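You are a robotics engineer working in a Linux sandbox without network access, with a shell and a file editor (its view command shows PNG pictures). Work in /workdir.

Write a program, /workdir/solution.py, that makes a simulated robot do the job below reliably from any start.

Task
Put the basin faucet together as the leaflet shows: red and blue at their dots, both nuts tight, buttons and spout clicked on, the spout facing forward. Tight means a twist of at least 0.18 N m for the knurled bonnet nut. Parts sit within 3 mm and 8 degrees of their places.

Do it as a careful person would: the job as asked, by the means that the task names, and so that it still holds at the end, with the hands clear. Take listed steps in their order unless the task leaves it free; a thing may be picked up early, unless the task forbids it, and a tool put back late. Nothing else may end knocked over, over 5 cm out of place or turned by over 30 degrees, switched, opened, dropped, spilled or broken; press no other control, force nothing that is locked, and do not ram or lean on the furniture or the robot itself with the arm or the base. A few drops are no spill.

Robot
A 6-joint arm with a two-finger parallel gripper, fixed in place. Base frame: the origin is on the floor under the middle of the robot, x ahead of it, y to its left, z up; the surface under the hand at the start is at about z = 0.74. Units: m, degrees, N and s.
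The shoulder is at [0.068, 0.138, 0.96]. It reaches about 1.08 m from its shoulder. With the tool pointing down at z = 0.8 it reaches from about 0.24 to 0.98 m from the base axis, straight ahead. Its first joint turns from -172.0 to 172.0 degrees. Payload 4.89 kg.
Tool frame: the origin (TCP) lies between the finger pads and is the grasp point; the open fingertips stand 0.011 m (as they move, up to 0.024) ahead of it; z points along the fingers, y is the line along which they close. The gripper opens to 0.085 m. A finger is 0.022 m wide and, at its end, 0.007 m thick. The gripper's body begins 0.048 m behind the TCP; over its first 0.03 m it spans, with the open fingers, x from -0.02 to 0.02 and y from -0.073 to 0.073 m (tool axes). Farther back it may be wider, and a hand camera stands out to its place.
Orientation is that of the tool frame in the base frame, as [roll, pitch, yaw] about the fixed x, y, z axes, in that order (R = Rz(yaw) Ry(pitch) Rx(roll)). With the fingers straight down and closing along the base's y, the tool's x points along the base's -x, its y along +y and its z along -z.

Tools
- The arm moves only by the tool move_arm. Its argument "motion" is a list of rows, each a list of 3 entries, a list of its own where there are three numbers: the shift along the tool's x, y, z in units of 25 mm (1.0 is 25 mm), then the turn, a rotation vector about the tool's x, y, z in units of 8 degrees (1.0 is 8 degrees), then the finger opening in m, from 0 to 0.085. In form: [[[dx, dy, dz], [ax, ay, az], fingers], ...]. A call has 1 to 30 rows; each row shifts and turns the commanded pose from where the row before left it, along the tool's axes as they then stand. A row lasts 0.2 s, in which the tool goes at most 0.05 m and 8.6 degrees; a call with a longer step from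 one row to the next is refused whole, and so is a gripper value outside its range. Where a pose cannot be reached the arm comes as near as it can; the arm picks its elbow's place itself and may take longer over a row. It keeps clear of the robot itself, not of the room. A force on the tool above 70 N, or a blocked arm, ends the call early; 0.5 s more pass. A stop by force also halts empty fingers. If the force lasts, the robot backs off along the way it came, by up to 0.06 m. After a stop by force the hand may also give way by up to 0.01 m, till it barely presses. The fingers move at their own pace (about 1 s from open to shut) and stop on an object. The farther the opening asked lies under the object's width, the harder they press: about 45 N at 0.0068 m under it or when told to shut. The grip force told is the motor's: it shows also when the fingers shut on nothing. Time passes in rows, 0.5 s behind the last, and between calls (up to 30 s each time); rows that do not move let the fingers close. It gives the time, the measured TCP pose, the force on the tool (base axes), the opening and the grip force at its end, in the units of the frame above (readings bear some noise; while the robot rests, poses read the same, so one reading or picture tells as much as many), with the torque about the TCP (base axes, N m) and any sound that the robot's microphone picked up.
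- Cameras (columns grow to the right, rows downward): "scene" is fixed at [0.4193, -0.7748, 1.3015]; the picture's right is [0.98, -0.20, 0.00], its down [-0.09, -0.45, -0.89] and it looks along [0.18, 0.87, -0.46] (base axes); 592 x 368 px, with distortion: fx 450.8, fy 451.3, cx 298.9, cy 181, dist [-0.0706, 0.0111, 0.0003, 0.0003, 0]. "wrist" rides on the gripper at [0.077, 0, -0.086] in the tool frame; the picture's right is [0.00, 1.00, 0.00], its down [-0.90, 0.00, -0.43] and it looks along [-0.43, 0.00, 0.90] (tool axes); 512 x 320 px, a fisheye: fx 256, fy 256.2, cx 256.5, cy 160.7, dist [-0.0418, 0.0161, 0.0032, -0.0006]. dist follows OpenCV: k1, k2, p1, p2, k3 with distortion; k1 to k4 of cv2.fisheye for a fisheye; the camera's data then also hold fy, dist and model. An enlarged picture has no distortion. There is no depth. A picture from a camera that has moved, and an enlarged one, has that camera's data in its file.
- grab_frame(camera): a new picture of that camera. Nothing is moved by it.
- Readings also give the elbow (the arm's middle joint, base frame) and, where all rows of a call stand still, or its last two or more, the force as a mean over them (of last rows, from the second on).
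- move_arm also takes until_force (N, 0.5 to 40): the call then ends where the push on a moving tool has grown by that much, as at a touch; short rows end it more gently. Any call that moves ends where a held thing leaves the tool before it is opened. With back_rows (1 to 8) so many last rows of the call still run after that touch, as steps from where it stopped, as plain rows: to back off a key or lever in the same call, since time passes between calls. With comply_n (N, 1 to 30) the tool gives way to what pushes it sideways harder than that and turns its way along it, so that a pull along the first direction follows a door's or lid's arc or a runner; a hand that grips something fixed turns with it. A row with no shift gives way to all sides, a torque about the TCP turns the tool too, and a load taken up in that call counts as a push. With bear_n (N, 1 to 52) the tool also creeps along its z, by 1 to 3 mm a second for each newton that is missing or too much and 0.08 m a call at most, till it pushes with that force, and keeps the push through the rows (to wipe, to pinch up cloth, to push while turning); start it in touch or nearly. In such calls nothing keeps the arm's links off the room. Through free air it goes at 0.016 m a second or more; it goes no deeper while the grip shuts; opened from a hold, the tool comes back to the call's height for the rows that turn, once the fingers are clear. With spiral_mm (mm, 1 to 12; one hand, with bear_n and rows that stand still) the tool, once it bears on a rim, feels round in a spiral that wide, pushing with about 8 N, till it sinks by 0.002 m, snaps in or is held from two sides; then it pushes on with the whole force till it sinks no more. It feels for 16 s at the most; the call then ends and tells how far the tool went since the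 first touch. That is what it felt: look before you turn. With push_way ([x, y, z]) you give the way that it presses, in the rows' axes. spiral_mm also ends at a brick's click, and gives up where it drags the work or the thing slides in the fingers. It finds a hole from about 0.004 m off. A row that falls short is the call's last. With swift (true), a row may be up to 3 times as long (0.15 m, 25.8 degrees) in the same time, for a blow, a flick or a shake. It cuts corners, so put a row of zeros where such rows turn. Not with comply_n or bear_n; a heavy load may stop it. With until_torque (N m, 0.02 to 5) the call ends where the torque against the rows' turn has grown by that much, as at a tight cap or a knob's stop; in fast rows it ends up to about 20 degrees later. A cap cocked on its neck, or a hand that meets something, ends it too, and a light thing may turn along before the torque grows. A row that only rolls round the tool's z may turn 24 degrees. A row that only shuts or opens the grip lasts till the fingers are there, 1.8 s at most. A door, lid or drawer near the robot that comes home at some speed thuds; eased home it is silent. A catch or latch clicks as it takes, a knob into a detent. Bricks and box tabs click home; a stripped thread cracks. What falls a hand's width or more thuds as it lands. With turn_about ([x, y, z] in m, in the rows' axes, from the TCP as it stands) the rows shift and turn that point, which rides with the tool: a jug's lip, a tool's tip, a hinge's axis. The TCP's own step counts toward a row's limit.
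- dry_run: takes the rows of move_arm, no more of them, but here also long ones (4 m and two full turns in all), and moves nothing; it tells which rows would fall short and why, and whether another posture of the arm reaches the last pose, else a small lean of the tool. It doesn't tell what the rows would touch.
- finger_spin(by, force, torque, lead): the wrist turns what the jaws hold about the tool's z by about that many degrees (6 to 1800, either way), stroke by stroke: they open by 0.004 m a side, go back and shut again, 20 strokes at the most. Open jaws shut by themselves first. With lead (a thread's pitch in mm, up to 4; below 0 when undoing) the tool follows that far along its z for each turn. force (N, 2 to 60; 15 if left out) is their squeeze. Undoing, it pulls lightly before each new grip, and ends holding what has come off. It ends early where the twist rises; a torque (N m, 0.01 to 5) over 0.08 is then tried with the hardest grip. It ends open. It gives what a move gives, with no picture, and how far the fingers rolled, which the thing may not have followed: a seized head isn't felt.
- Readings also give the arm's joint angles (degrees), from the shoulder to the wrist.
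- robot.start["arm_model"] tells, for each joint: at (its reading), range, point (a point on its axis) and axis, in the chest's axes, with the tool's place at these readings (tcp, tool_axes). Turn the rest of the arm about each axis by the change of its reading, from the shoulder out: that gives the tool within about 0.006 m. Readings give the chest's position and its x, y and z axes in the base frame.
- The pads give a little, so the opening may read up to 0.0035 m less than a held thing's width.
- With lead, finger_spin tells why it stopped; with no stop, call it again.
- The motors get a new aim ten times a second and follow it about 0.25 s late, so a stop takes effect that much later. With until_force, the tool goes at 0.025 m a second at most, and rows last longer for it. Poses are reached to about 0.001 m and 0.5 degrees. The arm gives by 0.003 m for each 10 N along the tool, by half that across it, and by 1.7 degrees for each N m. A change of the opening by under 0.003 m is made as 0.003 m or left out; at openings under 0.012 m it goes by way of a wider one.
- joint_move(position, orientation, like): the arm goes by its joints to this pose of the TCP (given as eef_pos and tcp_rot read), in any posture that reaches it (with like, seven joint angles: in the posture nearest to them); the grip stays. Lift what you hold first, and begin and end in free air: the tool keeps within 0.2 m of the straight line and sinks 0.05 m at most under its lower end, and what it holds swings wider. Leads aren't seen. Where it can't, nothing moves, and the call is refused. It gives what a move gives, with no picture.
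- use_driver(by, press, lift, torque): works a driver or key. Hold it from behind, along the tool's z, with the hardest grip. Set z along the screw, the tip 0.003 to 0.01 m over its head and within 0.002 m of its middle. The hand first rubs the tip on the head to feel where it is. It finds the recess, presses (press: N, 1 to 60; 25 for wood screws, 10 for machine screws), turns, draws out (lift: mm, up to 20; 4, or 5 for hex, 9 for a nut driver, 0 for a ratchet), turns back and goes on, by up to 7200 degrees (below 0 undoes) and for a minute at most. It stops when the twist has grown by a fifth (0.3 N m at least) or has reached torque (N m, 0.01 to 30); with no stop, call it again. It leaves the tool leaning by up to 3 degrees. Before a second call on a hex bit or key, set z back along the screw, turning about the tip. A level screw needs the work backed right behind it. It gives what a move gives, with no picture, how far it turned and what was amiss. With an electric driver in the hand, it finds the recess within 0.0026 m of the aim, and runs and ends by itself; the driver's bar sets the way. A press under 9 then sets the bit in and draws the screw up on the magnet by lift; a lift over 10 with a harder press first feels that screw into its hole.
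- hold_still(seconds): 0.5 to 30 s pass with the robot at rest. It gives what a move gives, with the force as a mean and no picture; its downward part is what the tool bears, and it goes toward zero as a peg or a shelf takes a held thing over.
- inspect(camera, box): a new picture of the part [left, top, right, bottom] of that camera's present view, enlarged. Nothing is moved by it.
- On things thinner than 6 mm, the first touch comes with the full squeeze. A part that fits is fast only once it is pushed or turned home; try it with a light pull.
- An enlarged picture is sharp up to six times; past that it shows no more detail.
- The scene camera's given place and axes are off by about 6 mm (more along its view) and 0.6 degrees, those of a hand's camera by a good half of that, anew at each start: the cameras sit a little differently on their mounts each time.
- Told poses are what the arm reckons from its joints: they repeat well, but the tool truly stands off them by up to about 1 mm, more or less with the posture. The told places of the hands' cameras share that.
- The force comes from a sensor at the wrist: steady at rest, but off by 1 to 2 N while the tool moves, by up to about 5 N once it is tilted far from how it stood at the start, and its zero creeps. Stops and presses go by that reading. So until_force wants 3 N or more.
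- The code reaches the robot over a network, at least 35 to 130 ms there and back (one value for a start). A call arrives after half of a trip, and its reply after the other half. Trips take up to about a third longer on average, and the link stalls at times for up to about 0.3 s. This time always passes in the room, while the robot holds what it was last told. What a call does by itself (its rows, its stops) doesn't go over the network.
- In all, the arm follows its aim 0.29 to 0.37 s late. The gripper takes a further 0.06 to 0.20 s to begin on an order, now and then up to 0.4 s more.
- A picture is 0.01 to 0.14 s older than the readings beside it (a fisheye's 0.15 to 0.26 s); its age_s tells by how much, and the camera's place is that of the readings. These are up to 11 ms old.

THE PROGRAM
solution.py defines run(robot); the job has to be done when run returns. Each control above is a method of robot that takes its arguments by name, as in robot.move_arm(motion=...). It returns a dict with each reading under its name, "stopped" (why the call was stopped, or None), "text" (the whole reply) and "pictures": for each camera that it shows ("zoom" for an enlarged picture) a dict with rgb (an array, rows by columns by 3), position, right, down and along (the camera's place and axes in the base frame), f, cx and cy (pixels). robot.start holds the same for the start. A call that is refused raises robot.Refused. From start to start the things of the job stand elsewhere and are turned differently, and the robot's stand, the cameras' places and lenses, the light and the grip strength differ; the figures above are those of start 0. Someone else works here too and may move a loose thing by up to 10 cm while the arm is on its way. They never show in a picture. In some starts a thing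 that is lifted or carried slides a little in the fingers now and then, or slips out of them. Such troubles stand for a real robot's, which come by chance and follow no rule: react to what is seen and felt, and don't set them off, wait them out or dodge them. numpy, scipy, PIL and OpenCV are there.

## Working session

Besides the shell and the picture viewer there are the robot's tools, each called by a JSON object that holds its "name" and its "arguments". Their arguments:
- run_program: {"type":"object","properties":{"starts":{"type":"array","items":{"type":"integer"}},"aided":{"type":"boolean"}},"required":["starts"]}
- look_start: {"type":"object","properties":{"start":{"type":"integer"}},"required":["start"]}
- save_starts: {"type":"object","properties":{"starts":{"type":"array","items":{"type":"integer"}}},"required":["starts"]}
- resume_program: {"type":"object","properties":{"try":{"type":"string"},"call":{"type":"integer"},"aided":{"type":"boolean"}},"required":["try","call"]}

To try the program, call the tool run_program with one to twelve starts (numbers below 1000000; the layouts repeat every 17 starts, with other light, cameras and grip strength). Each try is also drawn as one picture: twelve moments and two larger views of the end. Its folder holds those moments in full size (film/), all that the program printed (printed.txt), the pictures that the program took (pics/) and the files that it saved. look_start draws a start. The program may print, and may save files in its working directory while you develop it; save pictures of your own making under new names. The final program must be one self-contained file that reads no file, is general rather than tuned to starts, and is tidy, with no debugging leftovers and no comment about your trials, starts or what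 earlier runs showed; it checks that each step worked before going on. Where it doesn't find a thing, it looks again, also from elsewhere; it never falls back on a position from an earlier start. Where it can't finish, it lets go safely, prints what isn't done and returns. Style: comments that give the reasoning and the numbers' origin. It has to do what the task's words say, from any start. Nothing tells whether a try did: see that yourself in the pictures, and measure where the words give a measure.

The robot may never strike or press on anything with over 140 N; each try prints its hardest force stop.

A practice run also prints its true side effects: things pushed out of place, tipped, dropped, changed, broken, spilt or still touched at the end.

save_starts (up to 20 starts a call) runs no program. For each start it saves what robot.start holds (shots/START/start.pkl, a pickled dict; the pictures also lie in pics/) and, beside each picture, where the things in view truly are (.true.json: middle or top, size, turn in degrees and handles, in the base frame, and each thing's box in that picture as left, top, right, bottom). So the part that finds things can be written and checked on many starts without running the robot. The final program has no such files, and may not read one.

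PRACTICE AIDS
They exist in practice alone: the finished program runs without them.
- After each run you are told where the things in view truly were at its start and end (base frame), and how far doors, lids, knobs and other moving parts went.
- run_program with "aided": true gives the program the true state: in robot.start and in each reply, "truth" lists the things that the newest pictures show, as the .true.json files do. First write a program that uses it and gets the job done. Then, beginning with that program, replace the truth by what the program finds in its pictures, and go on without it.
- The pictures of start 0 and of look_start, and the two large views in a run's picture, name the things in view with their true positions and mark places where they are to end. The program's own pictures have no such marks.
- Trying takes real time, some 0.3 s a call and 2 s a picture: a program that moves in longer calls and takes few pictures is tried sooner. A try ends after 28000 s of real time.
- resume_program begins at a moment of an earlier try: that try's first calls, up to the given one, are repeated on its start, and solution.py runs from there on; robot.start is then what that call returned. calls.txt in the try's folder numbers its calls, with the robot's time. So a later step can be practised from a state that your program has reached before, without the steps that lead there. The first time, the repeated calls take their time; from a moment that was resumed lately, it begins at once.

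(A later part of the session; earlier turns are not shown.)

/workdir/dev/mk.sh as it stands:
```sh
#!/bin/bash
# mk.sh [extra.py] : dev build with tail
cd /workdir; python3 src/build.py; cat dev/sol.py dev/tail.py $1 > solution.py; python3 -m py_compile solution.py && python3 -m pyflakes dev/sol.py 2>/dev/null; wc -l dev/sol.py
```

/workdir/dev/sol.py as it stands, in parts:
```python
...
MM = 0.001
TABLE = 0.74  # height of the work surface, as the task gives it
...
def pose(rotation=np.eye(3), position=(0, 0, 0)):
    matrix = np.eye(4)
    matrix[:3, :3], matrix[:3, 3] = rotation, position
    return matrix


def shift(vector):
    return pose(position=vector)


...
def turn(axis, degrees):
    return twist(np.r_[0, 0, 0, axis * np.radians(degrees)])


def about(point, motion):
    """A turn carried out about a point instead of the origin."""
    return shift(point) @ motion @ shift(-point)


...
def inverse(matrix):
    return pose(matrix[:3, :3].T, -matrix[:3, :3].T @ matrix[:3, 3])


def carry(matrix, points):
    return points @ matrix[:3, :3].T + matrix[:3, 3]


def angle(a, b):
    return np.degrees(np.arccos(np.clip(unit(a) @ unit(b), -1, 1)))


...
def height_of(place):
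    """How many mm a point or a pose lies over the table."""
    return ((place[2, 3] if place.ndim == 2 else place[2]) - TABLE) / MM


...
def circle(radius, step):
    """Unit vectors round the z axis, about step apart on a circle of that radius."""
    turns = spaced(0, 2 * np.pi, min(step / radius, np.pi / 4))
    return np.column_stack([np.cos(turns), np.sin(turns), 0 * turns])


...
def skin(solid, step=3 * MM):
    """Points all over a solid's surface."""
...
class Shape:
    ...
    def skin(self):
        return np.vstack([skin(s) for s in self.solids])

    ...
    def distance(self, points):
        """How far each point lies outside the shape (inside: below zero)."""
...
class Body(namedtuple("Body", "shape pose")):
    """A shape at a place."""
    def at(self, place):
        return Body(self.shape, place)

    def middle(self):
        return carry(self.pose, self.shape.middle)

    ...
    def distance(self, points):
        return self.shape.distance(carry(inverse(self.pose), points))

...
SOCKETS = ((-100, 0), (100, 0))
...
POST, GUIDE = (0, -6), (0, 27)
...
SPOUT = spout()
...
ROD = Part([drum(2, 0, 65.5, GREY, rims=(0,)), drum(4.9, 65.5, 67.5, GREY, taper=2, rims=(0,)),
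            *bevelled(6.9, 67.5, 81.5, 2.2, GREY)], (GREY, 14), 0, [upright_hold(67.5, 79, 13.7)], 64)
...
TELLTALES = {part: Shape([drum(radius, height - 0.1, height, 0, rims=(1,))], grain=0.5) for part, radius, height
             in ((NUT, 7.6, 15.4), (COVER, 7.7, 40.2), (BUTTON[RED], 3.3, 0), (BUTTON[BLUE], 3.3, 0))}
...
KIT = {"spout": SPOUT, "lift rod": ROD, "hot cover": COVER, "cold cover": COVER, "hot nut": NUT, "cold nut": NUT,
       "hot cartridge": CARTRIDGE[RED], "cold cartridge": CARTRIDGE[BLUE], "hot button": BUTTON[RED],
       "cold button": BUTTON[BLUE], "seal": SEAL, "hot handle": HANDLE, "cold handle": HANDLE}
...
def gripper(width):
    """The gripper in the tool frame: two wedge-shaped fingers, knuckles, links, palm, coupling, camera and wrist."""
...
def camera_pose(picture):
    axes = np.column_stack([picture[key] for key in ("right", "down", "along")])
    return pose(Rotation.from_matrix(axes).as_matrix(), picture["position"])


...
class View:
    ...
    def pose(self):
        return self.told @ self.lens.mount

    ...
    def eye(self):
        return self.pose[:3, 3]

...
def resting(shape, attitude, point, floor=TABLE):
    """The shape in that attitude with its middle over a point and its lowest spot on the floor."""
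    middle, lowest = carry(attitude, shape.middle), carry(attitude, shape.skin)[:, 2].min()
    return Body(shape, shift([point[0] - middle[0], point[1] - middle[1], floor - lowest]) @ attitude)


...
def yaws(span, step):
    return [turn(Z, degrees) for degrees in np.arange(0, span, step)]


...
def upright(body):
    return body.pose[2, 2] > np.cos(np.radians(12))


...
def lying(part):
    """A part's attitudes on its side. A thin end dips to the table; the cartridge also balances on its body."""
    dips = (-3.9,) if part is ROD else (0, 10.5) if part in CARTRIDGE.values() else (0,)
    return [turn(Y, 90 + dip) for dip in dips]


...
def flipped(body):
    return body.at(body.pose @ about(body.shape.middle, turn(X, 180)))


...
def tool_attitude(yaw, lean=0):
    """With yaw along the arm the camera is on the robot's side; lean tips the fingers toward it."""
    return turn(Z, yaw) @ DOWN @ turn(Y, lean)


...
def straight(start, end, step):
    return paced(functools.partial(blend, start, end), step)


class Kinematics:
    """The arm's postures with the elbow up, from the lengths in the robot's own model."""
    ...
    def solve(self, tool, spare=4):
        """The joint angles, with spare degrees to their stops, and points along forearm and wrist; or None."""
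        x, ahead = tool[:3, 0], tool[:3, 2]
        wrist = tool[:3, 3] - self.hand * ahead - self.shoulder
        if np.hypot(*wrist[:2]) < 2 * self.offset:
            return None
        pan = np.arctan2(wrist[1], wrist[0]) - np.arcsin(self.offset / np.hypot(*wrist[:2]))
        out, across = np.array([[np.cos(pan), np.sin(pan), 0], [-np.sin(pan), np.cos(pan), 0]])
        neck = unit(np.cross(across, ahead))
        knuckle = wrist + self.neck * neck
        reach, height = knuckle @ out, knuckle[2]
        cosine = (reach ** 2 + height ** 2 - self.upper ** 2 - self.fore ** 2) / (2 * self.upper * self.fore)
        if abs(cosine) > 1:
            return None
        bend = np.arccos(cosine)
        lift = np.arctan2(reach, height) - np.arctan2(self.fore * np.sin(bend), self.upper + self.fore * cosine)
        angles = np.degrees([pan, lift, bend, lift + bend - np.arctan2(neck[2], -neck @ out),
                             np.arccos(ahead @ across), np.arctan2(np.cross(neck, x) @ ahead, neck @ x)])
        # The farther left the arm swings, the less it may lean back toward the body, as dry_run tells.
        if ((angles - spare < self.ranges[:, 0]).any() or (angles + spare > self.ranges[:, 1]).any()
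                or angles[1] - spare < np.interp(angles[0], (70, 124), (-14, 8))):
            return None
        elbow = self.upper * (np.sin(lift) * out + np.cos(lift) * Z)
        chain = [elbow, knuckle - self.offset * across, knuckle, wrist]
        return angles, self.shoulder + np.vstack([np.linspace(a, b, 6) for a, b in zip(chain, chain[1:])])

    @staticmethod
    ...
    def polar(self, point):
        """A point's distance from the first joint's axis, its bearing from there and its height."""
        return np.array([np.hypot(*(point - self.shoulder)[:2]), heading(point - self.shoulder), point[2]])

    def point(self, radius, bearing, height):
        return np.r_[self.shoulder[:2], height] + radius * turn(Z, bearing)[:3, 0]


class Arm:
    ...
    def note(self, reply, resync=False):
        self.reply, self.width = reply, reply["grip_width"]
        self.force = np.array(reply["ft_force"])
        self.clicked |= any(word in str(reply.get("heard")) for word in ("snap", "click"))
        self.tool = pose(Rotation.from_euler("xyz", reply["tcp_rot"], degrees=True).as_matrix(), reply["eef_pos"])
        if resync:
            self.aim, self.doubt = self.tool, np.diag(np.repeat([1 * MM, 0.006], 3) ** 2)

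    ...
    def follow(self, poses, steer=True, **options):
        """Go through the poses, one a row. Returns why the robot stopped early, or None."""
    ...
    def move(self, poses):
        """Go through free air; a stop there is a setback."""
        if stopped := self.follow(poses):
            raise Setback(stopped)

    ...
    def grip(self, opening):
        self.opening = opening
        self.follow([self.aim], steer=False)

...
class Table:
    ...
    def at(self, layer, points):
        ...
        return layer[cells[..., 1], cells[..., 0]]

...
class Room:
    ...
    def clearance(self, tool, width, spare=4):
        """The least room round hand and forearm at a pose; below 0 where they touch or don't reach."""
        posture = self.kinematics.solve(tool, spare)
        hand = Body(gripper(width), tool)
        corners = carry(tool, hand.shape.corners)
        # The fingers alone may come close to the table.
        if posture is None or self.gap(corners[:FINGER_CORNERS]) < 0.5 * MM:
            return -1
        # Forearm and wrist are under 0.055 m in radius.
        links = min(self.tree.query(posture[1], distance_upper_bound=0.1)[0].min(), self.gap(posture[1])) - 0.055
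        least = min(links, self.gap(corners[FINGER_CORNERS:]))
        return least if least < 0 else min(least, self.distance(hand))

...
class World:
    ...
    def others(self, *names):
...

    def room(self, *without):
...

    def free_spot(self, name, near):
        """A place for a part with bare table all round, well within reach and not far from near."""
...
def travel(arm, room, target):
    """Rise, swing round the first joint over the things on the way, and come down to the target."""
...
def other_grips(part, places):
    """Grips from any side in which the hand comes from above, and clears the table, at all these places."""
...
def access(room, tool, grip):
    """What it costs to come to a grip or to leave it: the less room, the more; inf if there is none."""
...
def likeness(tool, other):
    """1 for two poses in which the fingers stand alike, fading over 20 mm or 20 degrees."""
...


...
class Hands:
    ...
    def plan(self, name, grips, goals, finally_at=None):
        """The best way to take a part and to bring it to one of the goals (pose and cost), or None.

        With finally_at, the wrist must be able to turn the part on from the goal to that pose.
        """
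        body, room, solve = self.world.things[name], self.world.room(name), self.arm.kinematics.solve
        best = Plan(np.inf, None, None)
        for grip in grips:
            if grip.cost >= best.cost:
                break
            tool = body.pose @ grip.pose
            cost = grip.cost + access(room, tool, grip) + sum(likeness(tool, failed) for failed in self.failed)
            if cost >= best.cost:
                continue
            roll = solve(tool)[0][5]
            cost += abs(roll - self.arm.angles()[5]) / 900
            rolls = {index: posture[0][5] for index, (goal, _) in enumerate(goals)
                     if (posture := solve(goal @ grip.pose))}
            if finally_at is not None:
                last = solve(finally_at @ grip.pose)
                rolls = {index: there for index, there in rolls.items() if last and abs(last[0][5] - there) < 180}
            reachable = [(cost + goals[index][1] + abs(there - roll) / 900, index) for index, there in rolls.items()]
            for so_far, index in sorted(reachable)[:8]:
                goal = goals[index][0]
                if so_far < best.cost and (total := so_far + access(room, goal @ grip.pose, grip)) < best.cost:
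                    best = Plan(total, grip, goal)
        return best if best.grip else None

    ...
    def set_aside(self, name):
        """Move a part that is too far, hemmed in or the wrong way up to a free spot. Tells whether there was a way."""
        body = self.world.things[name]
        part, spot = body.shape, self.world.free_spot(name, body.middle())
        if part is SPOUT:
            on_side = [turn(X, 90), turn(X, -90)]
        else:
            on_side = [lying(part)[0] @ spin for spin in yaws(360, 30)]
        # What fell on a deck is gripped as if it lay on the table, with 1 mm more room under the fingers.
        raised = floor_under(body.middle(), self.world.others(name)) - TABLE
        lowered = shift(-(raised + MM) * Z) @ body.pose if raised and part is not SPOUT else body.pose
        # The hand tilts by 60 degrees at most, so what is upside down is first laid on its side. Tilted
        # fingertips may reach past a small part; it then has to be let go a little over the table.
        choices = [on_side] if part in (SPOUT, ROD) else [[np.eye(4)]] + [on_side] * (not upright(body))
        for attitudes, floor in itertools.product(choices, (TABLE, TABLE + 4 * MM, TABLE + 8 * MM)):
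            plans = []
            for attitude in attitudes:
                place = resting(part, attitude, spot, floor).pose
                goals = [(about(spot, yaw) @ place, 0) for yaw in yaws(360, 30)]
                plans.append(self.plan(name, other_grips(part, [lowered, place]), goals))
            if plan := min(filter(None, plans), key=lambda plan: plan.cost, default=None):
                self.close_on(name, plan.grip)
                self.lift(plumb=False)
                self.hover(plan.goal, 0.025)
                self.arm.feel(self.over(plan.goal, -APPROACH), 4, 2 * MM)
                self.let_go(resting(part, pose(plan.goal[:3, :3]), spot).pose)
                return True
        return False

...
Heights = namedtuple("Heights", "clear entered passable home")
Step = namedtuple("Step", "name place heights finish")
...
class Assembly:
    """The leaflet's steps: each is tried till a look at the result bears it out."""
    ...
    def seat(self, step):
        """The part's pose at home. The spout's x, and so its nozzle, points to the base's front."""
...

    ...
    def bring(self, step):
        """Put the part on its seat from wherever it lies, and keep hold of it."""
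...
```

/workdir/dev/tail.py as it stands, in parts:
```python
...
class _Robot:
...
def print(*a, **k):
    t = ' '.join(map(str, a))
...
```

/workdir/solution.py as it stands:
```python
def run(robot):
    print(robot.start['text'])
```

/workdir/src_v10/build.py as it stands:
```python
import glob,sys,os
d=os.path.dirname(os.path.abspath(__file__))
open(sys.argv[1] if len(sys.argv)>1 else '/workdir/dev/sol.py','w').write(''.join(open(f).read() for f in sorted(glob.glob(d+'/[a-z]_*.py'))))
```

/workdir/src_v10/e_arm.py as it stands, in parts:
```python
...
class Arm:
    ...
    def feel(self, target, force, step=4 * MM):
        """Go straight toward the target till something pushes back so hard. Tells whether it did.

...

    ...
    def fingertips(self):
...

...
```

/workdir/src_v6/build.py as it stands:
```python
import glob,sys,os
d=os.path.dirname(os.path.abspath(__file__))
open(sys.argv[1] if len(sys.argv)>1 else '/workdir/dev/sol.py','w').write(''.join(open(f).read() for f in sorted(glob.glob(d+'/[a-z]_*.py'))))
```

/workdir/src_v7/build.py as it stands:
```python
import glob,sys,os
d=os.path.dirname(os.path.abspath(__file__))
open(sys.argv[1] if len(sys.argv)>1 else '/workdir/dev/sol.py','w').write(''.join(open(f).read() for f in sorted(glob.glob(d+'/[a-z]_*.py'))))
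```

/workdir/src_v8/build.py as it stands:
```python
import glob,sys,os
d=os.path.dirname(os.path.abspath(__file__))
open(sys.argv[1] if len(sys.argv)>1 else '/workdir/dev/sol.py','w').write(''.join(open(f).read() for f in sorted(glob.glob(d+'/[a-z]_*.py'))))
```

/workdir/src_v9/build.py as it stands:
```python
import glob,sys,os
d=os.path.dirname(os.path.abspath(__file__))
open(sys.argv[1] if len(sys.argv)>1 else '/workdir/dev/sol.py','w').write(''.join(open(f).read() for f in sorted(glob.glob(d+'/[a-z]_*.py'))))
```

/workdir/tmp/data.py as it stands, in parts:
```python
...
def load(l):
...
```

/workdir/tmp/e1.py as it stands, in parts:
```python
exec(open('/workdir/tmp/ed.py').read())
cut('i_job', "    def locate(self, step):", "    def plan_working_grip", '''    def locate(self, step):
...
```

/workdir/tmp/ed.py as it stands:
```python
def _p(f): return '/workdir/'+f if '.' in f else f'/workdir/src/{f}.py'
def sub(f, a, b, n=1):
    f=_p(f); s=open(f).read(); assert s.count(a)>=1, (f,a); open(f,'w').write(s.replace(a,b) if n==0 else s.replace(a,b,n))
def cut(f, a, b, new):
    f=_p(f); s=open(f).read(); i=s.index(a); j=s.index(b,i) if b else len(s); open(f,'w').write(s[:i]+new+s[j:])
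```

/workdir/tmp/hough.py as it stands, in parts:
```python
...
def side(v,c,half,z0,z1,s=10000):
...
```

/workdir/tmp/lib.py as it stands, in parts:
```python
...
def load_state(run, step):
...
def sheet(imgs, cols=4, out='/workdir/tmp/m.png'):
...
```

View /workdir/tmp/m.png

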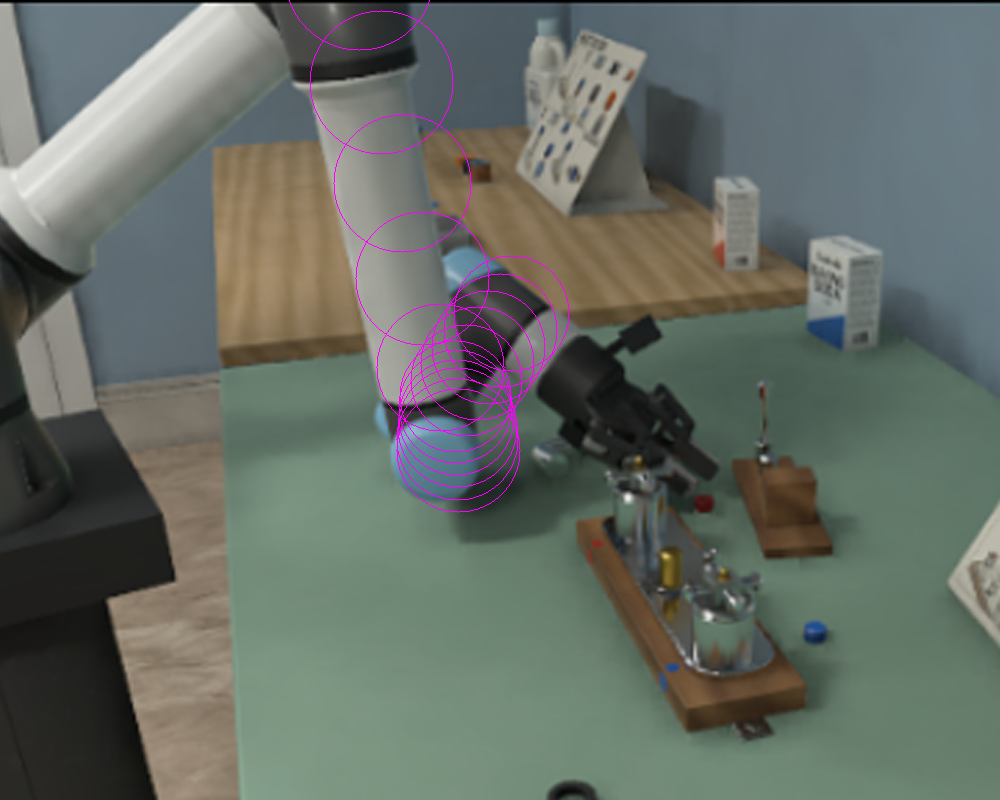

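```bash
cd /workdir && cat > tmp/e.py <<'EOF'
exec(open('/workdir/tmp/ed.py').read())
sub('e_arm', """        chain = [elbow, knuckle - self.offset * across, knuckle, wrist]
        return angles, self.shoulder + np.vstack([np.linspace(a, b, 6) for a, b in zip(chain, chain[1:])])
""", """        chain = np.array([elbow, knuckle - self.offset * across, knuckle, wrist])
        # Each of the wrist's motors stands out 0.07 m behind its bend; a point 0.04 m out covers that.
        motors = chain[1:] + 0.04 * np.array([-across, neck, -ahead])
        return angles, self.shoulder + np.vstack([*np.linspace(chain[:-1], chain[1:], 6), motors])
""")
sub('h_hands', """            cost = grip.cost + access(room, tool, grip) + sum(likeness(tool, failed) for failed in self.failed)
            if cost >= best.cost:
                continue
""", """            # A grip that has come to nothing is avoided, and after a second time it is given up.
            failures = sum(likeness(tool, failed) for failed in self.failed)
            cost = grip.cost + access(room, tool, grip) + failures
            if cost >= best.cost or failures > 1.5:
                continue
""")
sub('h_hands', """        # The hand tilts by 60 degrees at most, so what is upside down is first laid on its side. Tilted
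        # fingertips may reach past a small part; it then has to be let go a little over the table.
        choices = [on_side] if part in (SPOUT, ROD) else [[np.eye(4)]] + [on_side] * (not upright(body))
""", """        # The hand tilts by 60 degrees at most, so what is upside down is first laid on its side,
        # and where there is no room to tilt it is carried into the open as it is.
        choices = [[np.eye(4)], on_side, [turn(X, 180)]][:2 - upright(body) + upright(flipped(body))]
        if part in (SPOUT, ROD):
            choices = [on_side]
        # Tilted fingertips may reach past a small part; it then has to be let go a little over the table.
""")
EOF
python3 tmp/e.py; cat runs/069_start342/pics/652_zoom.json | head -30; cat > tmp/x.py <<'EOF'
def run(robot):
    S = pickle.load(open('/workdir/shots/342/start.pkl','rb')); now = robot.start
    r = _Robot(robot); r.start = S; j = Assembly(r); arm = j.arm; arm.note(now, resync=True); arm.opening = arm.width
    out = []
    arm.follow(straight(arm.aim, shift(0.15*Z) @ arm.aim, 0.02))
    for yaw, lean, p in ((0, -50, [0.62, 0.1, 0.9]), (0, 0, [0.55, 0.1, 0.85]), (90, 50, [0.55, 0.0, 0.88]), (-90, 50, [0.5, 0.15, 0.88])):
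        try: travel(arm, j.world.room(), shift(p) @ tool_attitude(yaw, lean))
        except Setback as e: builtins.print(e); continue
        out.append((robot.grab_frame(camera='scene')['pictures']['scene'], arm.tool))
    pickle.dump(out, open('o.pkl', 'wb'))
EOF
dev/mk.sh tmp/x.py
```

```text
{"position": [0.218, 0.5277, 0.8978], "right": [0.497, -0.8678, -0.0041], "down": [-0.7152, -0.4069, -0.5683], "along": [0.4915, 0.2853, -0.8228], "f": 1891.6, "cx": 274.5, "cy": 170.1, "age_s": 0.235}2156 dev/sol.py
```

{"name": "resume_program", "arguments": {"try": "069_start342", "call": 453}}

```text
start 342: the program ran to its end; ended at 1174 s after 9 calls; force stops 0; side effects: none; picture: runs/072_start342/film.png
truly, at the start (base frame, m): red valve cartridge middle [0.746, 0.441, 0.77], turned 50.0 degrees; chrome valve cover middle [0.095, 0.629, 0.76], turned -65.0 degrees; cross handle middle [0.193, 0.44, 0.748], turned -142.0 degrees; blue valve cartridge middle [0.347, 0.767, 0.77], turned 100.0 degrees; chrome valve cover middle [0.604, 0.535, 0.76], turned -89.0 degrees; cross handle middle [0.705, 0.237, 0.748], turned -93.0 degrees; black spout seal middle [0.609, 0.274, 0.744], turned 139.0 degrees; drain lift rod middle [0.262, 0.671, 0.793], turned -25.0 degrees; knurled bonnet nut middle [0.071, 0.443, 0.748], turned 78.0 degrees; red index button middle [0.248, 0.546, 0.746], turned 127.0 degrees; knurled bonnet nut middle [0.678, 0.489, 0.748], turned -30.0 degrees; blue index button middle [0.534, 0.526, 0.746], turned -132.0 degrees; faucet spout middle [0.366, 0.614, 0.76], turned -26.0 degrees; spout rest middle [0.338, 0.635, 0.768], turned -25.0 degrees
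truly, at the end (base frame, m): red valve cartridge middle [0.353, 0.478, 0.805], turned 76.0 degrees; chrome valve cover middle [0.352, 0.477, 0.79], turned -78.0 degrees; cross handle middle [0.352, 0.477, 0.821], turned 167.0 degrees; blue valve cartridge middle [0.547, 0.431, 0.805], turned 76.0 degrees; chrome valve cover middle [0.547, 0.43, 0.79], turned -103.0 degrees; cross handle middle [0.546, 0.431, 0.821], turned -103.0 degrees; black spout seal middle [0.609, 0.274, 0.744], turned 139.0 degrees; drain lift rod middle [0.262, 0.671, 0.793], turned -26.0 degrees; red index button middle [0.3, 0.577, 0.746], turned -116.0 degrees; blue index button middle [0.534, 0.526, 0.746], turned -132.0 degrees; faucet spout middle [0.16, 0.543, 0.753], turned -180.0 degrees
```

```bash
cd /workdir && cat > tmp/t.py <<'EOF'
exec(open('/workdir/tmp/lib.py').read())
S = pickle.load(open('shots/342/start.pkl','rb'))
k = Kinematics(S); imgs = []
for sc, tool in pickle.load(open('runs/072_start342/o.pkl','rb')):
    a, P = k.solve(tool); print(a)
    s = 2.4
    img = cv2.resize(sc['rgb'], None, fx=s, fy=s, interpolation=cv2.INTER_CUBIC)
    K = np.array([[sc['f'],0,sc['cx']],[0,sc.get('fy',sc['f']),sc['cy']],[0,0,1]])
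    def proj(P):
        L = carry(inverse(camera_pose(sc)), P)
        return cv2.projectPoints(L, np.zeros(3), np.zeros(3), K, np.array(sc.get('dist',[0]*5),float))[0][:,0]*s, L
    px, L = proj(P); m = np.zeros(img.shape[:2], np.uint8)
    for p,l in zip(px,L): cv2.circle(m, tuple(np.int32(p)), int(0.055*sc['f']/l[2]*s), 1, -1)
    for so in gripper(0.036).solids: cv2.fillConvexPoly(m, cv2.convexHull(np.int32(proj(carry(tool, skin(so)))[0])), 1)
    cv2.drawContours(img, cv2.findContours(m, cv2.RETR_LIST, cv2.CHAIN_APPROX_NONE)[0], -1, (255,0,255), 1)
    x = int(np.clip(px[-1][0]-320, 0, img.shape[1]-600))
    imgs.append(img[:600, x:x+600])
sheet(imgs, 2)
EOF
python3 tmp/t.py
```

```text
[ -5.23  23.69 137.35 211.13  86.03  -3.48]
[ -4.15  14.48 120.87 135.23  89.81  -4.25]
[  6.    22.2  118.92 134.19 139.54 -80.85]
[-22.11  10.71 129.2  115.37  45.08  57.38]
```

View /workdir/tmp/m.png

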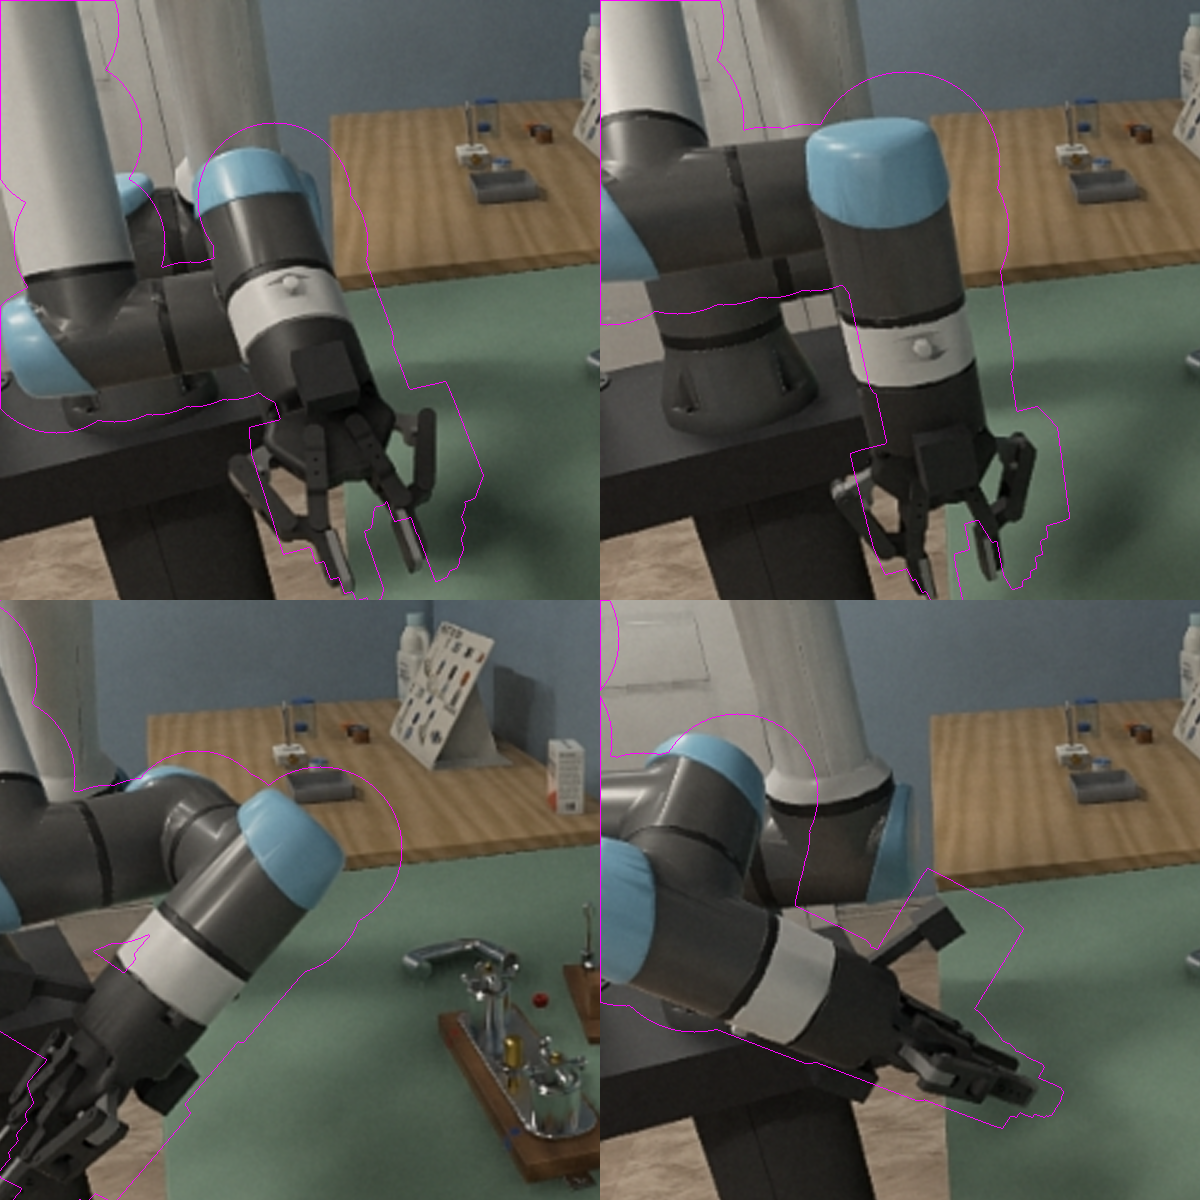

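```bash
cd /workdir && grep -n "motors" src/e_arm.py && cat > tmp/x.py <<'EOF'
def run(robot):
    S = pickle.load(open('/workdir/shots/342/start.pkl','rb')); now = robot.start
    r = _Robot(robot); r.start = S; j = Assembly(r); arm = j.arm; arm.note(now, resync=True); arm.opening = arm.width
    arm.follow(straight(arm.aim, shift(0.15*Z) @ arm.aim, 0.02))
    for yaw, lean, p in ((-10, -60, [0.78, -0.05, 0.86]), (-10, -75, [0.78, -0.05, 0.93]), (-10, -88, [0.78, -0.05, 0.98]), (-45, -62, [0.75, -0.1, 0.86])):
        try: travel(arm, j.world.room(), shift(p) @ tool_attitude(yaw, lean))
        except Setback as e: builtins.print(e); continue
        arm.feel(shift(-0.1*Z) @ arm.aim, 4, 1*MM)
        a, P = arm.kinematics.solve(arm.tool, 0)
        builtins.print(lean, a, 'tip', round(height_of(arm.fingertips()),1), 'model gap', round((P[:,2].min()-TABLE-0.055)*1e3,1), 'motors', (P[-3:,2]-TABLE)*1e3, [l for l in arm.reply['text'].split('\n') if 'leant' in l or 'stopped' in l])
        arm.follow(straight(arm.aim, shift(0.1*Z) @ arm.aim, 0.02))
EOF
dev/mk.sh tmp/x.py
```

```text
77:        # Each of the wrist's motors stands out 0.07 m behind its bend; a point 0.04 m out covers that.
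78:        motors = chain[1:] + 0.04 * np.array([-across, neck, -ahead])
79:        return angles, self.shoulder + np.vstack([*np.linspace(chain[:-1], chain[1:], 6), motors])
2156 dev/sol.py
```

{"name": "resume_program", "arguments": {"try": "069_start342", "call": 453}}

```text
start 342: the program ran to its end; ended at 1266 s after 25 calls; force stops 0; side effects: none; picture: runs/073_start342/film.png
truly, at the start (base frame, m): red valve cartridge middle [0.746, 0.441, 0.77], turned 50.0 degrees; chrome valve cover middle [0.095, 0.629, 0.76], turned -65.0 degrees; cross handle middle [0.193, 0.44, 0.748], turned -142.0 degrees; blue valve cartridge middle [0.347, 0.767, 0.77], turned 100.0 degrees; chrome valve cover middle [0.604, 0.535, 0.76], turned -89.0 degrees; cross handle middle [0.705, 0.237, 0.748], turned -93.0 degrees; black spout seal middle [0.609, 0.274, 0.744], turned 139.0 degrees; drain lift rod middle [0.262, 0.671, 0.793], turned -25.0 degrees; knurled bonnet nut middle [0.071, 0.443, 0.748], turned 78.0 degrees; red index button middle [0.248, 0.546, 0.746], turned 127.0 degrees; knurled bonnet nut middle [0.678, 0.489, 0.748], turned -30.0 degrees; blue index button middle [0.534, 0.526, 0.746], turned -132.0 degrees; faucet spout middle [0.366, 0.614, 0.76], turned -26.0 degrees; spout rest middle [0.338, 0.635, 0.768], turned -25.0 degrees
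truly, at the end (base frame, m): chrome valve cover middle [0.352, 0.477, 0.79], turned -78.0 degrees; cross handle middle [0.352, 0.477, 0.821], turned 167.0 degrees; chrome valve cover middle [0.547, 0.43, 0.79], turned -103.0 degrees; cross handle middle [0.546, 0.431, 0.821], turned -103.0 degrees; black spout seal middle [0.609, 0.274, 0.744], turned 139.0 degrees; drain lift rod middle [0.262, 0.671, 0.793], turned -26.0 degrees; red index button middle [0.3, 0.577, 0.746], turned -116.0 degrees; blue index button middle [0.534, 0.526, 0.746], turned -132.0 degrees; faucet spout middle [0.16, 0.543, 0.753], turned -180.0 degrees
-60 [-16.78  59.71 109.08 228.81  84.08  -3.58] tip 4.9 model gap -39.7 motors [ 49.91  15.26 156.41] []
-75 [-16.95  59.6  108.6  242.89  83.24  -2.12] tip 78.4 model gap -42.2 motors [ 51.43  12.85 158.36] []
-88 [-17.13  60.44 106.83 255.36  82.88  -0.39] tip 138.5 model gap -47.6 motors [ 47.36   7.38 148.62] []
-62 [ -9.95  58.85 105.47 221.6  120.39  18.32] tip 23.1 model gap -26.2 motors [ 62.5   28.85 165.28] ['the forearm leant on something, up to 77 N', 'stopped in row 10: the arm was blocked (forearm on something outside); the commanded pose is now the measured one']
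```

```bash
cd /workdir && python3 - <<'EOF'
s = open('tmp/x.py').read()
s = s.replace("((-10, -60, [0.78, -0.05, 0.86]), (-10, -75, [0.78, -0.05, 0.93]), (-10, -88, [0.78, -0.05, 0.98]), (-45, -62, [0.75, -0.1, 0.86]))",
 "((100, -60, [-0.18, 0.76, 0.85]), (100, -75, [-0.18, 0.76, 0.92]), (100, -88, [-0.18, 0.76, 0.98]), (62, -60, [-0.03, 0.72, 0.85]), (135, -60, [-0.28, 0.66, 0.85]))")
open('tmp/x.py','w').write(s)
EOF
dev/mk.sh tmp/x.py
```

```text
2156 dev/sol.py
```

{"name": "resume_program", "arguments": {"try": "069_start342", "call": 453}}

```text
start 342: the program ran to its end; ended at 1272 s after 26 calls; force stops 0; side effects: none; picture: runs/074_start342/film.png
truly, at the start (base frame, m): red valve cartridge middle [0.746, 0.441, 0.77], turned 50.0 degrees; chrome valve cover middle [0.095, 0.629, 0.76], turned -65.0 degrees; cross handle middle [0.193, 0.44, 0.748], turned -142.0 degrees; blue valve cartridge middle [0.347, 0.767, 0.77], turned 100.0 degrees; chrome valve cover middle [0.604, 0.535, 0.76], turned -89.0 degrees; cross handle middle [0.705, 0.237, 0.748], turned -93.0 degrees; black spout seal middle [0.609, 0.274, 0.744], turned 139.0 degrees; drain lift rod middle [0.262, 0.671, 0.793], turned -25.0 degrees; knurled bonnet nut middle [0.071, 0.443, 0.748], turned 78.0 degrees; red index button middle [0.248, 0.546, 0.746], turned 127.0 degrees; knurled bonnet nut middle [0.678, 0.489, 0.748], turned -30.0 degrees; blue index button middle [0.534, 0.526, 0.746], turned -132.0 degrees; faucet spout middle [0.366, 0.614, 0.76], turned -26.0 degrees; spout rest middle [0.338, 0.635, 0.768], turned -25.0 degrees
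truly, at the end (base frame, m): chrome valve cover middle [0.352, 0.477, 0.79], turned -78.0 degrees; cross handle middle [0.352, 0.477, 0.821], turned 167.0 degrees; chrome valve cover middle [0.547, 0.43, 0.79], turned -103.0 degrees; cross handle middle [0.546, 0.431, 0.821], turned -103.0 degrees; black spout seal middle [0.609, 0.274, 0.744], turned 139.0 degrees; drain lift rod middle [0.262, 0.671, 0.793], turned -26.0 degrees; red index button middle [0.3, 0.577, 0.746], turned -116.0 degrees; blue index button middle [0.534, 0.526, 0.746], turned -132.0 degrees; faucet spout middle [0.16, 0.543, 0.753], turned -180.0 degrees; baking soda box middle [-0.017, 0.994, 0.8], turned -7.0 degrees; baking soda box middle [-0.386, 1.083, 0.8], turned -23.0 degrees
-60 [ 97.18  59.11  96.84 216.42  87.7   -1.59] tip 36.9 model gap -9.5 motors [ 80.32  45.51 187.02] ['the forearm leant on something, up to 74 N', 'stopped in row 22: the arm was blocked (forearm on something outside); the commanded pose is now the measured one']
-75 [ 96.94  59.35  96.3  231.23  87.02  -0.61] tip 110.5 model gap -14.2 motors [ 79.57  40.83 186.36] ['the forearm leant on something, up to 75 N', 'stopped in row 22: the arm was blocked (forearm on something outside); the commanded pose is now the measured one']
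-88 [ 96.86  59.85  94.73 243.08  86.96  -0.2 ] tip 172.5 model gap -15.5 motors [ 79.45  39.47 180.46] ['the forearm leant on something, up to 82 N', 'stopped in row 28: the arm was blocked (forearm on something outside); the commanded pose is now the measured one']
-60 [ 95.77  58.41 101.99 215.11 118.54  18.68] tip 20.5 model gap -14.3 motors [ 73.37  40.72 175.29] ["stopped in row 19: the force on the tool changed by as much as was asked; the commanded pose now lies on the row's line, as far along as the tool got"]
-60 [ 96.42  57.17 106.1  216.39  57.75 -21.87] tip 20.6 model gap -11.9 motors [ 75.1   43.1  175.39] ["stopped in row 19: the force on the tool changed by as much as was asked; the commanded pose now lies on the row's line, as far along as the tool got"]
```

```bash
cd /workdir && cat > tmp/e.py <<'EOF'
exec(open('/workdir/tmp/ed.py').read())
sub('e_arm', """        chain = np.array([elbow, knuckle - self.offset * across, knuckle, wrist])
        # Each of the wrist's motors stands out 0.07 m behind its bend; a point 0.04 m out covers that.
        motors = chain[1:] + 0.04 * np.array([-across, neck, -ahead])
        return angles, self.shoulder + np.vstack([*np.linspace(chain[:-1], chain[1:], 6), motors])
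""", """        chain = [elbow, knuckle - self.offset * across, knuckle, wrist]
        return angles, self.shoulder + np.vstack([np.linspace(a, b, 6) for a, b in zip(chain, chain[1:])])
""")
sub('f_world', """        # Forearm and wrist are under 0.055 m in radius.
        links = min(self.tree.query(posture[1], distance_upper_bound=0.1)[0].min(), self.gap(posture[1])) - 0.055
""", """        # At the wrist's bends the arm stands out up to 0.08 m from its axes; 0.01 m more is for safety.
        links = min(self.tree.query(posture[1], distance_upper_bound=0.12)[0].min(), self.gap(posture[1])) - 0.09
""")
EOF
python3 tmp/e.py; cat dev/plans.py; cat dev/mc.py; nproc
```

```text
exec(open('/workdir/tmp/lib.py').read())
import glob,time
st=Step("spout", POST, Heights(72, 50, 45, 42.5), None)
for pre in sys.argv[1:]:
  for d in sorted(glob.glob(f'/workdir/runs/{pre}*')):
    run=d.split('/')[-1]
    if not glob.glob(d+'/state_spout.pkl'): continue
    L=load_log(run); j=load_state(run,'spout'); out=[]
    for i,e in enumerate(L):
        if e['ctx'] and e['ctx'][-1]=='close_on:spout':
            j.world.things=things_of(e); b=j.world.things['spout']; t=time.process_time()
            if j.is_on(st): plan=j.plan_working_grip(st,[(b.pose,0)])
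            else: plan=upright(b) and j.plan_working_grip(st,j.seats(st)) or j.hands.plan('spout',other_grips(SPOUT,[b.pose,j.seat(st)]),j.seats(st))
            out.append(('on ' if j.is_on(st) else '')+('aside ' if len(e['ctx'])>1 else '')+(f"{plan.cost:.1f} {np.round(plan.grip.pose[:3,3]*1e3)} y{skew_of(plan.goal,j.seat(st),360):.0f}" if plan else 'NONE')+f" {time.process_time()-t:.0f}s")
    print(run,int(run.split('t')[-1])%17,' | '.join(out),flush=True); del L
os_=__import__('os'); os_.environ['OMP_NUM_THREADS']='1'; os_.environ['OPENBLAS_NUM_THREADS']='1'
exec(open('/workdir/tmp/lib.py').read())
import glob,time,collections
runs={}
for d in sorted(glob.glob('/workdir/runs/04[258]_start*')):
    if glob.glob(d+'/state_seal.pkl'): runs.setdefault(int(d.split('start')[1])%17,d.split('/')[-1])
class Done(Exception): pass
def stop(tag):
    def f(*a,**k): raise Done(tag)
    return f
rng=np.random.default_rng(int(sys.argv[1])); t0=time.time(); C=collections.Counter()
H={"cartridge": Heights(66, 49.5, 37.2, 35),"nut": Heights(104, 52.5, 45.8, 44.4),"cover": Heights(104, 32.5, 32, 30),"handle": Heights(104, 75.5, 74.5, 72.8),"button": Heights(106, 93, 92, 90),"seal":Heights(72, 62, 36.5, 34.5)}
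names=[n for n in KIT if n.split()[-1] in H]
while time.time()-t0<float(sys.argv[2]):
    l=rng.choice(list(runs)); name=str(rng.choice(names)); j=load_state(runs[l],name); w=j.world
    if name not in w.things: continue
    b=w.things[name]; room=w.room(name)
    for _ in range(50):
        a=rng.uniform(0,360); nb=b.at(shift(turn(Z,a)[:3,0]*rng.uniform(0.03,0.1))@b.pose@turn(Z,rng.uniform(0,360)))
        if room.distance(nb)>0.015 and w.table.at(w.table.top,nb.skin()).all() and j.arm.kinematics.polar(nb.middle())[0]<1.08: break
    else: continue
    w.things[name]=nb
    st=Step(name,POST if name=='seal' else SOCKETS['cold' in name],H[name.split()[-1]],None)
    if j.plan_working_grip(st,j.seats(st)): C['direct']+=1; continue
    j.hands.close_on=stop('aside'); j.hands.touch=stop('drag')
    try: j.hands.set_aside(name)
    except Done as d: r=str(d)
    except Setback: r='NONE'
    C[r]+=1
    if r!='aside':
        print(r,l,name,j.arm.kinematics.polar(nb.middle()),'room',round(room.distance(nb),3),'yaw',round(heading(nb.pose[:3,0])),flush=True)
        pickle.dump((runs[l],name,nb.pose),open(f'/workdir/tmp/mc_{sys.argv[1]}_{sum(C.values())}.pkl','wb'))
print(C)
2
```

```bash
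cd /workdir && cat > dev/mc2.py <<'EOF'
os_=__import__('os'); os_.environ['OMP_NUM_THREADS']='1'; os_.environ['OPENBLAS_NUM_THREADS']='1'
exec(open('/workdir/tmp/lib.py').read())
import glob,time,collections
runs={}
for d in sorted(glob.glob('/workdir/runs/04[258]_start*')):
    if glob.glob(d+'/state_seal.pkl'): runs.setdefault(int(d.split('start')[1])%17,d.split('/')[-1])
class Done(Exception): pass
rng=np.random.default_rng(int(sys.argv[1])); t0=time.time(); C=collections.Counter()
H={"cartridge": Heights(66, 49.5, 37.2, 35),"nut": Heights(104, 52.5, 45.8, 44.4),"cover": Heights(104, 32.5, 32, 30),"handle": Heights(104, 75.5, 74.5, 72.8),"button": Heights(106, 93, 92, 90),"seal":Heights(72, 62, 36.5, 34.5),"spout":Heights(72, 50, 45, 42.5),"rod":Heights(66, 38, 34.5, 32)}
def ideal(j, st):
    w,h,log=j.world,j.hands,[]
    j.locate=lambda s:None; j.scout.locate=lambda n:True
    def close_on(n,g): h.name=n; h.grip=g; j.arm.held=w.things.pop(n).at(inverse(g.pose))
    def let_go(place): w.things[h.name]=j.arm.held.at(place); j.arm.held=None; log.append('a' if h.name==st.name else 'n')
    def done(s): raise Done()
    h.close_on=close_on; h.let_go=let_go; h.lift=h.hover=j.arm.feel=j.arm.bear=h.withdraw=lambda *a,**k:None; h.touch=lambda *a:log.append('d'); j.work_down=done
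    for _ in range(2):
        try: j.bring(st)
        except Done: return ''.join(log)+'.'
        except Setback as e:
            if 'no way' in str(e): break
    return ''.join(log)+'FAIL'
def step_of(name): return Step(name,POST if name in('seal','spout') else GUIDE if 'rod' in name else SOCKETS['cold' in name],H[name.split()[-1]],None)
if sys.argv[2]=='spout':
    for l in sorted(runs):
        try: j=load_state(runs[l],'spout')
        except FileNotFoundError: continue
        if 'spout' in j.world.things: print(l, ideal(j,step_of('spout')), end='; ', flush=True)
    sys.exit()
while time.time()-t0<float(sys.argv[2]):
    l=rng.choice(list(runs)); name=str(rng.choice(list(KIT)))
    try: j=load_state(runs[l],name); w=j.world
    except FileNotFoundError: continue
    if name not in w.things: continue
    b=w.things[name]; part=b.shape; room=w.room(name); st=step_of(name)
    kind=rng.choice(['up','side','down'] if part in TELLTALES else ['up','side'] if 'cartridge' in name else ['side'] if part in (ROD,SPOUT) else ['up'])
    att={'up':np.eye(4),'down':turn(X,180),'side':turn(X,rng.choice([90,-90])) if part is SPOUT else lying(part)[-1]}[kind]
    for _ in range(80):
        s=rng.uniform(); p=b.middle()*s+(1-s)*j.seat(st)[:3,3]+rng.normal(0,0.05,3)
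        nb=resting(part,turn(Z,rng.uniform(0,360))@att,p)
        if room.distance(nb)>0.003 and min(o.distance(nb.skin()).min() for o in w.others(name))>0 and w.table.at(w.table.top,nb.skin()).all() and j.arm.kinematics.polar(nb.middle())[0]<1.05: break
    else: continue
    w.things[name]=nb; r=ideal(j,st); C[str(kind),r]+=1
    if 'FAIL' in r:
        print(r,l,name,kind,j.arm.kinematics.polar(nb.middle()),'room',round(room.distance(nb),3),sum(C.values()),flush=True)
        pickle.dump((runs[l],name,nb.pose),open(f'/workdir/tmp/mc_{sys.argv[1]}_{sum(C.values())}.pkl','wb'))
print(sorted(C.items()))
EOF
python3 src/build.py; export NB=1; (python3 dev/mc2.py 0 spout > tmp/o1; python3 dev/mc2.py 1 300 >> tmp/o1) & python3 dev/mc2.py 2 450 > tmp/o2; wait; cat tmp/o1 tmp/o2
```

```text
0 .; 1 .; 2 a.; 3 .; 4 a.; 5 a.; 6 .; 7 .; 8 a.; 9 a.; 10 .; 11 .; 12 a.; 13 .; 14 a.; 15 a.; 16 a.; aaaaaaaaFAIL 6 cold button side [ 0.89 59.28  0.75] room 0.03 19
aaaaaaaaFAIL 2 cold button down [ 0.71 53.92  0.75] room 0.03 39
aaaaaaaaFAIL 2 cold button side [ 0.72 49.26  0.75] room 0.03 52
[(('down', 'aa.'), 6), (('down', 'aaaaaaaaFAIL'), 1), (('side', '.'), 1), (('side', 'a.'), 13), (('side', 'aa.'), 1), (('side', 'aaaaaaaaFAIL'), 2), (('side', 'd.'), 2), (('side', 'dda.'), 1), (('up', '.'), 25), (('up', 'a.'), 2)]
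aaaaaaaaFAIL 3 hot button down [ 0.83 70.51  0.75] room 0.03 3
aaaaaaaaFAIL 4 hot button down [ 0.86 58.63  0.75] room 0.014 11
FAIL 5 cold button up [ 1.05 10.6   0.75] room 0.03 43
aaaaaaaaFAIL 10 hot button side [ 0.58 93.92  0.75] room 0.028 50
daaaaaaaFAIL 10 hot button side [ 0.55 88.91  0.75] room 0.005 64
aaaaaaaaFAIL 7 cold button down [ 0.81 28.24  0.75] room 0.008 65
aaaaaaaaFAIL 1 cold button down [ 0.82 32.8   0.75] room 0.03 70
[(('down', 'aa.'), 12), (('down', 'aaaaaaaaFAIL'), 4), (('side', '.'), 3), (('side', 'a.'), 9), (('side', 'aa.'), 4), (('side', 'aaaaaaaaFAIL'), 1), (('side', 'd.'), 1), (('side', 'daa.'), 1), (('side', 'daaaaaaaFAIL'), 1), (('up', '.'), 32), (('up', 'FAIL'), 1), (('up', 'a.'), 3), (('up', 'd.'), 1)]
```

```bash
cd /workdir && cat > tmp/t.py <<'EOF'
exec(open('/workdir/tmp/lib.py').read())
import collections
for f in ('1_19','1_52','2_50','2_43'):
    run,name,P=pickle.load(open(f'tmp/mc_{f}.pkl','rb')); j=load_state(run,name); w=j.world
    b=w.things[name]=Body(KIT[name],P); part=b.shape; spot=w.free_spot(name,b.middle()); room=w.room(name)
    print(f,run,name,P[2,:3],'spot',j.arm.kinematics.polar(spot))
    for floor in (0,4,8):
        place=resting(part,np.eye(4),spot,TABLE+floor*MM).pose
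        G=other_grips(part,[b.pose,place])
        print(floor,len(G),[(round(angle((b.pose@g.pose)[:3,2],-Z)),round(angle((place@g.pose)[:3,2],-Z)),round(room.clearance(b.pose@g.pose,g.opening),3),round(max(room.clearance(about(spot,y)@place@g.pose,g.opening) for y in yaws(360,30)),3)) for g in G[:10]].__repr__().replace('np.float64',''))
    if f=='2_43':
        L=[(round(angle((b.pose@g.pose)[:3,2],-Z)),round(float(room.clearance(b.pose@g.pose,g.opening)),3)) for g in G if j.arm.kinematics.solve(b.pose@g.pose)]; print(L)
EOF
python3 tmp/t.py
```

```text
1_19 045_start244 cold button [-1.  0.  0.] spot [ 0.74 49.22  0.74]
0 0 []
4 0 []
8 8 [(60, 30, -1, (0.03)), (60, 30, -1, (0.03)), (52, 38, -1, (0.021)), (52, 38, -1, (0.03)), (60, 30, -1, (0.03)), (60, 30, -1, (0.03)), (52, 38, -1, (0.021)), (52, 38, -1, (0.029))]
1_52 045_start240 cold button [-1.  0.  0.] spot [ 0.74 20.42  0.74]
0 0 []
4 0 []
8 8 [(60, 30, -1, (0.03)), (60, 30, -1, (0.03)), (52, 38, -1, (0.021)), (52, 38, -1, (0.03)), (60, 30, -1, (0.03)), (60, 30, -1, (0.03)), (52, 38, -1, (0.021)), (52, 38, -1, (0.029))]
2_50 042_start214 hot button [-1.  0.  0.] spot [  0.58 103.21   0.74]
0 0 []
4 0 []
8 8 [(60, 30, (-0.02), (0.03)), (60, 30, (-0.031), (0.03)), (52, 38, (-0.018), (0.021)), (52, 38, (-0.014), (0.03)), (60, 30, (-0.02), (0.03)), (60, 30, (-0.031), (0.03)), (52, 38, (-0.018), (0.021)), (52, 38, (-0.014), (0.029))]
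2_43 045_start243 cold button [0. 0. 1.] spot [ 0.74 -1.31  0.74]
0 720 [(0, 0, -1, (0.03)), (0, 0, -1, (0.03)), (0, 0, -1, (0.03)), (0, 0, -1, (0.03)), (0, 0, -1, (0.03)), (0, 0, -1, (0.03)), (0, 0, -1, (0.03)), (0, 0, -1, (0.03)), (0, 0, -1, (0.03)), (0, 0, -1, (0.03))]
4 720 [(0, 0, -1, (0.03)), (0, 0, -1, (0.03)), (0, 0, -1, (0.03)), (0, 0, -1, (0.03)), (0, 0, -1, (0.03)), (0, 0, -1, (0.03)), (0, 0, -1, (0.03)), (0, 0, -1, (0.03)), (0, 0, -1, (0.03)), (0, 0, -1, (0.03))]
8 720 [(0, 0, -1, (0.03)), (0, 0, -1, (0.03)), (0, 0, -1, (0.03)), (0, 0, -1, (0.03)), (0, 0, -1, (0.03)), (0, 0, -1, (0.03)), (0, 0, -1, (0.03)), (0, 0, -1, (0.03)), (0, 0, -1, (0.03)), (0, 0, -1, (0.03))]
[(38, -0.005), (38, -0.005), (38, -0.017), (38, -0.005), (38, -0.005), (38, -0.017), (53, -0.079), (53, -0.079), (53, -0.087), (53, -0.083), (53, -0.042), (53, -0.042), (53, -0.015), (53, 0.001), (53, -0.079), (53, -0.079), (53, -0.087), (53, -0.083), (53, -0.042), (53, -0.042), (53, -0.015), (53, 0.001), (60, -0.089), (60, -0.089), (60, -0.049), (60, -0.049), (60, -0.032), (60, -0.023), (60, -0.089), (60, -0.089), (60, -0.049), (60, -0.049), (60, -0.032), (60, -0.023)]
```

```bash
cd /workdir && cat > tmp/x.py <<'EOF'
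def run(robot):
    S = pickle.load(open('/workdir/shots/342/start.pkl','rb')); now = robot.start
    r = _Robot(robot); r.start = S; j = Assembly(r); arm = j.arm; arm.note(now, resync=True); arm.opening = arm.width
    arm.follow(straight(arm.aim, shift(0.15*Z) @ arm.aim, 0.02)); k = arm.kinematics
    for rad, lean in ((0.72, -70), (0.8, -70), (0.9, -70), (1.0, -70), (1.08, -70), (1.08, -88), (1.08, -58), (0.8, -58), (0.8, -88)):
        tool = shift(k.point(rad, 114, 0.9)) @ tool_attitude(106, lean)
        try:
            tool = shift((TABLE + 0.1 - k.solve(tool, 0)[1][11, 2]) * Z) @ tool
            travel(arm, j.world.room(), shift(0.08*Z) @ tool); arm.move(straight(arm.aim, tool, 0.01))
        except (Setback, TypeError) as e: builtins.print(rad, lean, e); continue
        log = []
        for i in range(36):
            arm.follow([shift(-1.5*MM*Z) @ arm.aim], steer=False)
            a, P = k.solve(arm.tool, 0); log.append(round(height_of(P[11]), 1))
            if 'leant' in arm.reply['text'] or arm.reply['stopped'] or (arm.tool - arm.aim)[2, 3] > 3*MM: break
        builtins.print(rad, lean, 'fore', round(a[1]+a[2]), 'tip', round(height_of(arm.fingertips())), 'axis', *log[-4:], P[[5,11],:2].ravel(), arm.force, [l[:50] for l in arm.reply['text'].split('\n') if 'leant' in l or 'stopped' in l])
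        arm.follow(straight(arm.aim, shift(0.1*Z) @ arm.aim, 0.02))
EOF
dev/mk.sh tmp/x.py
```

```text
2154 dev/sol.py
```

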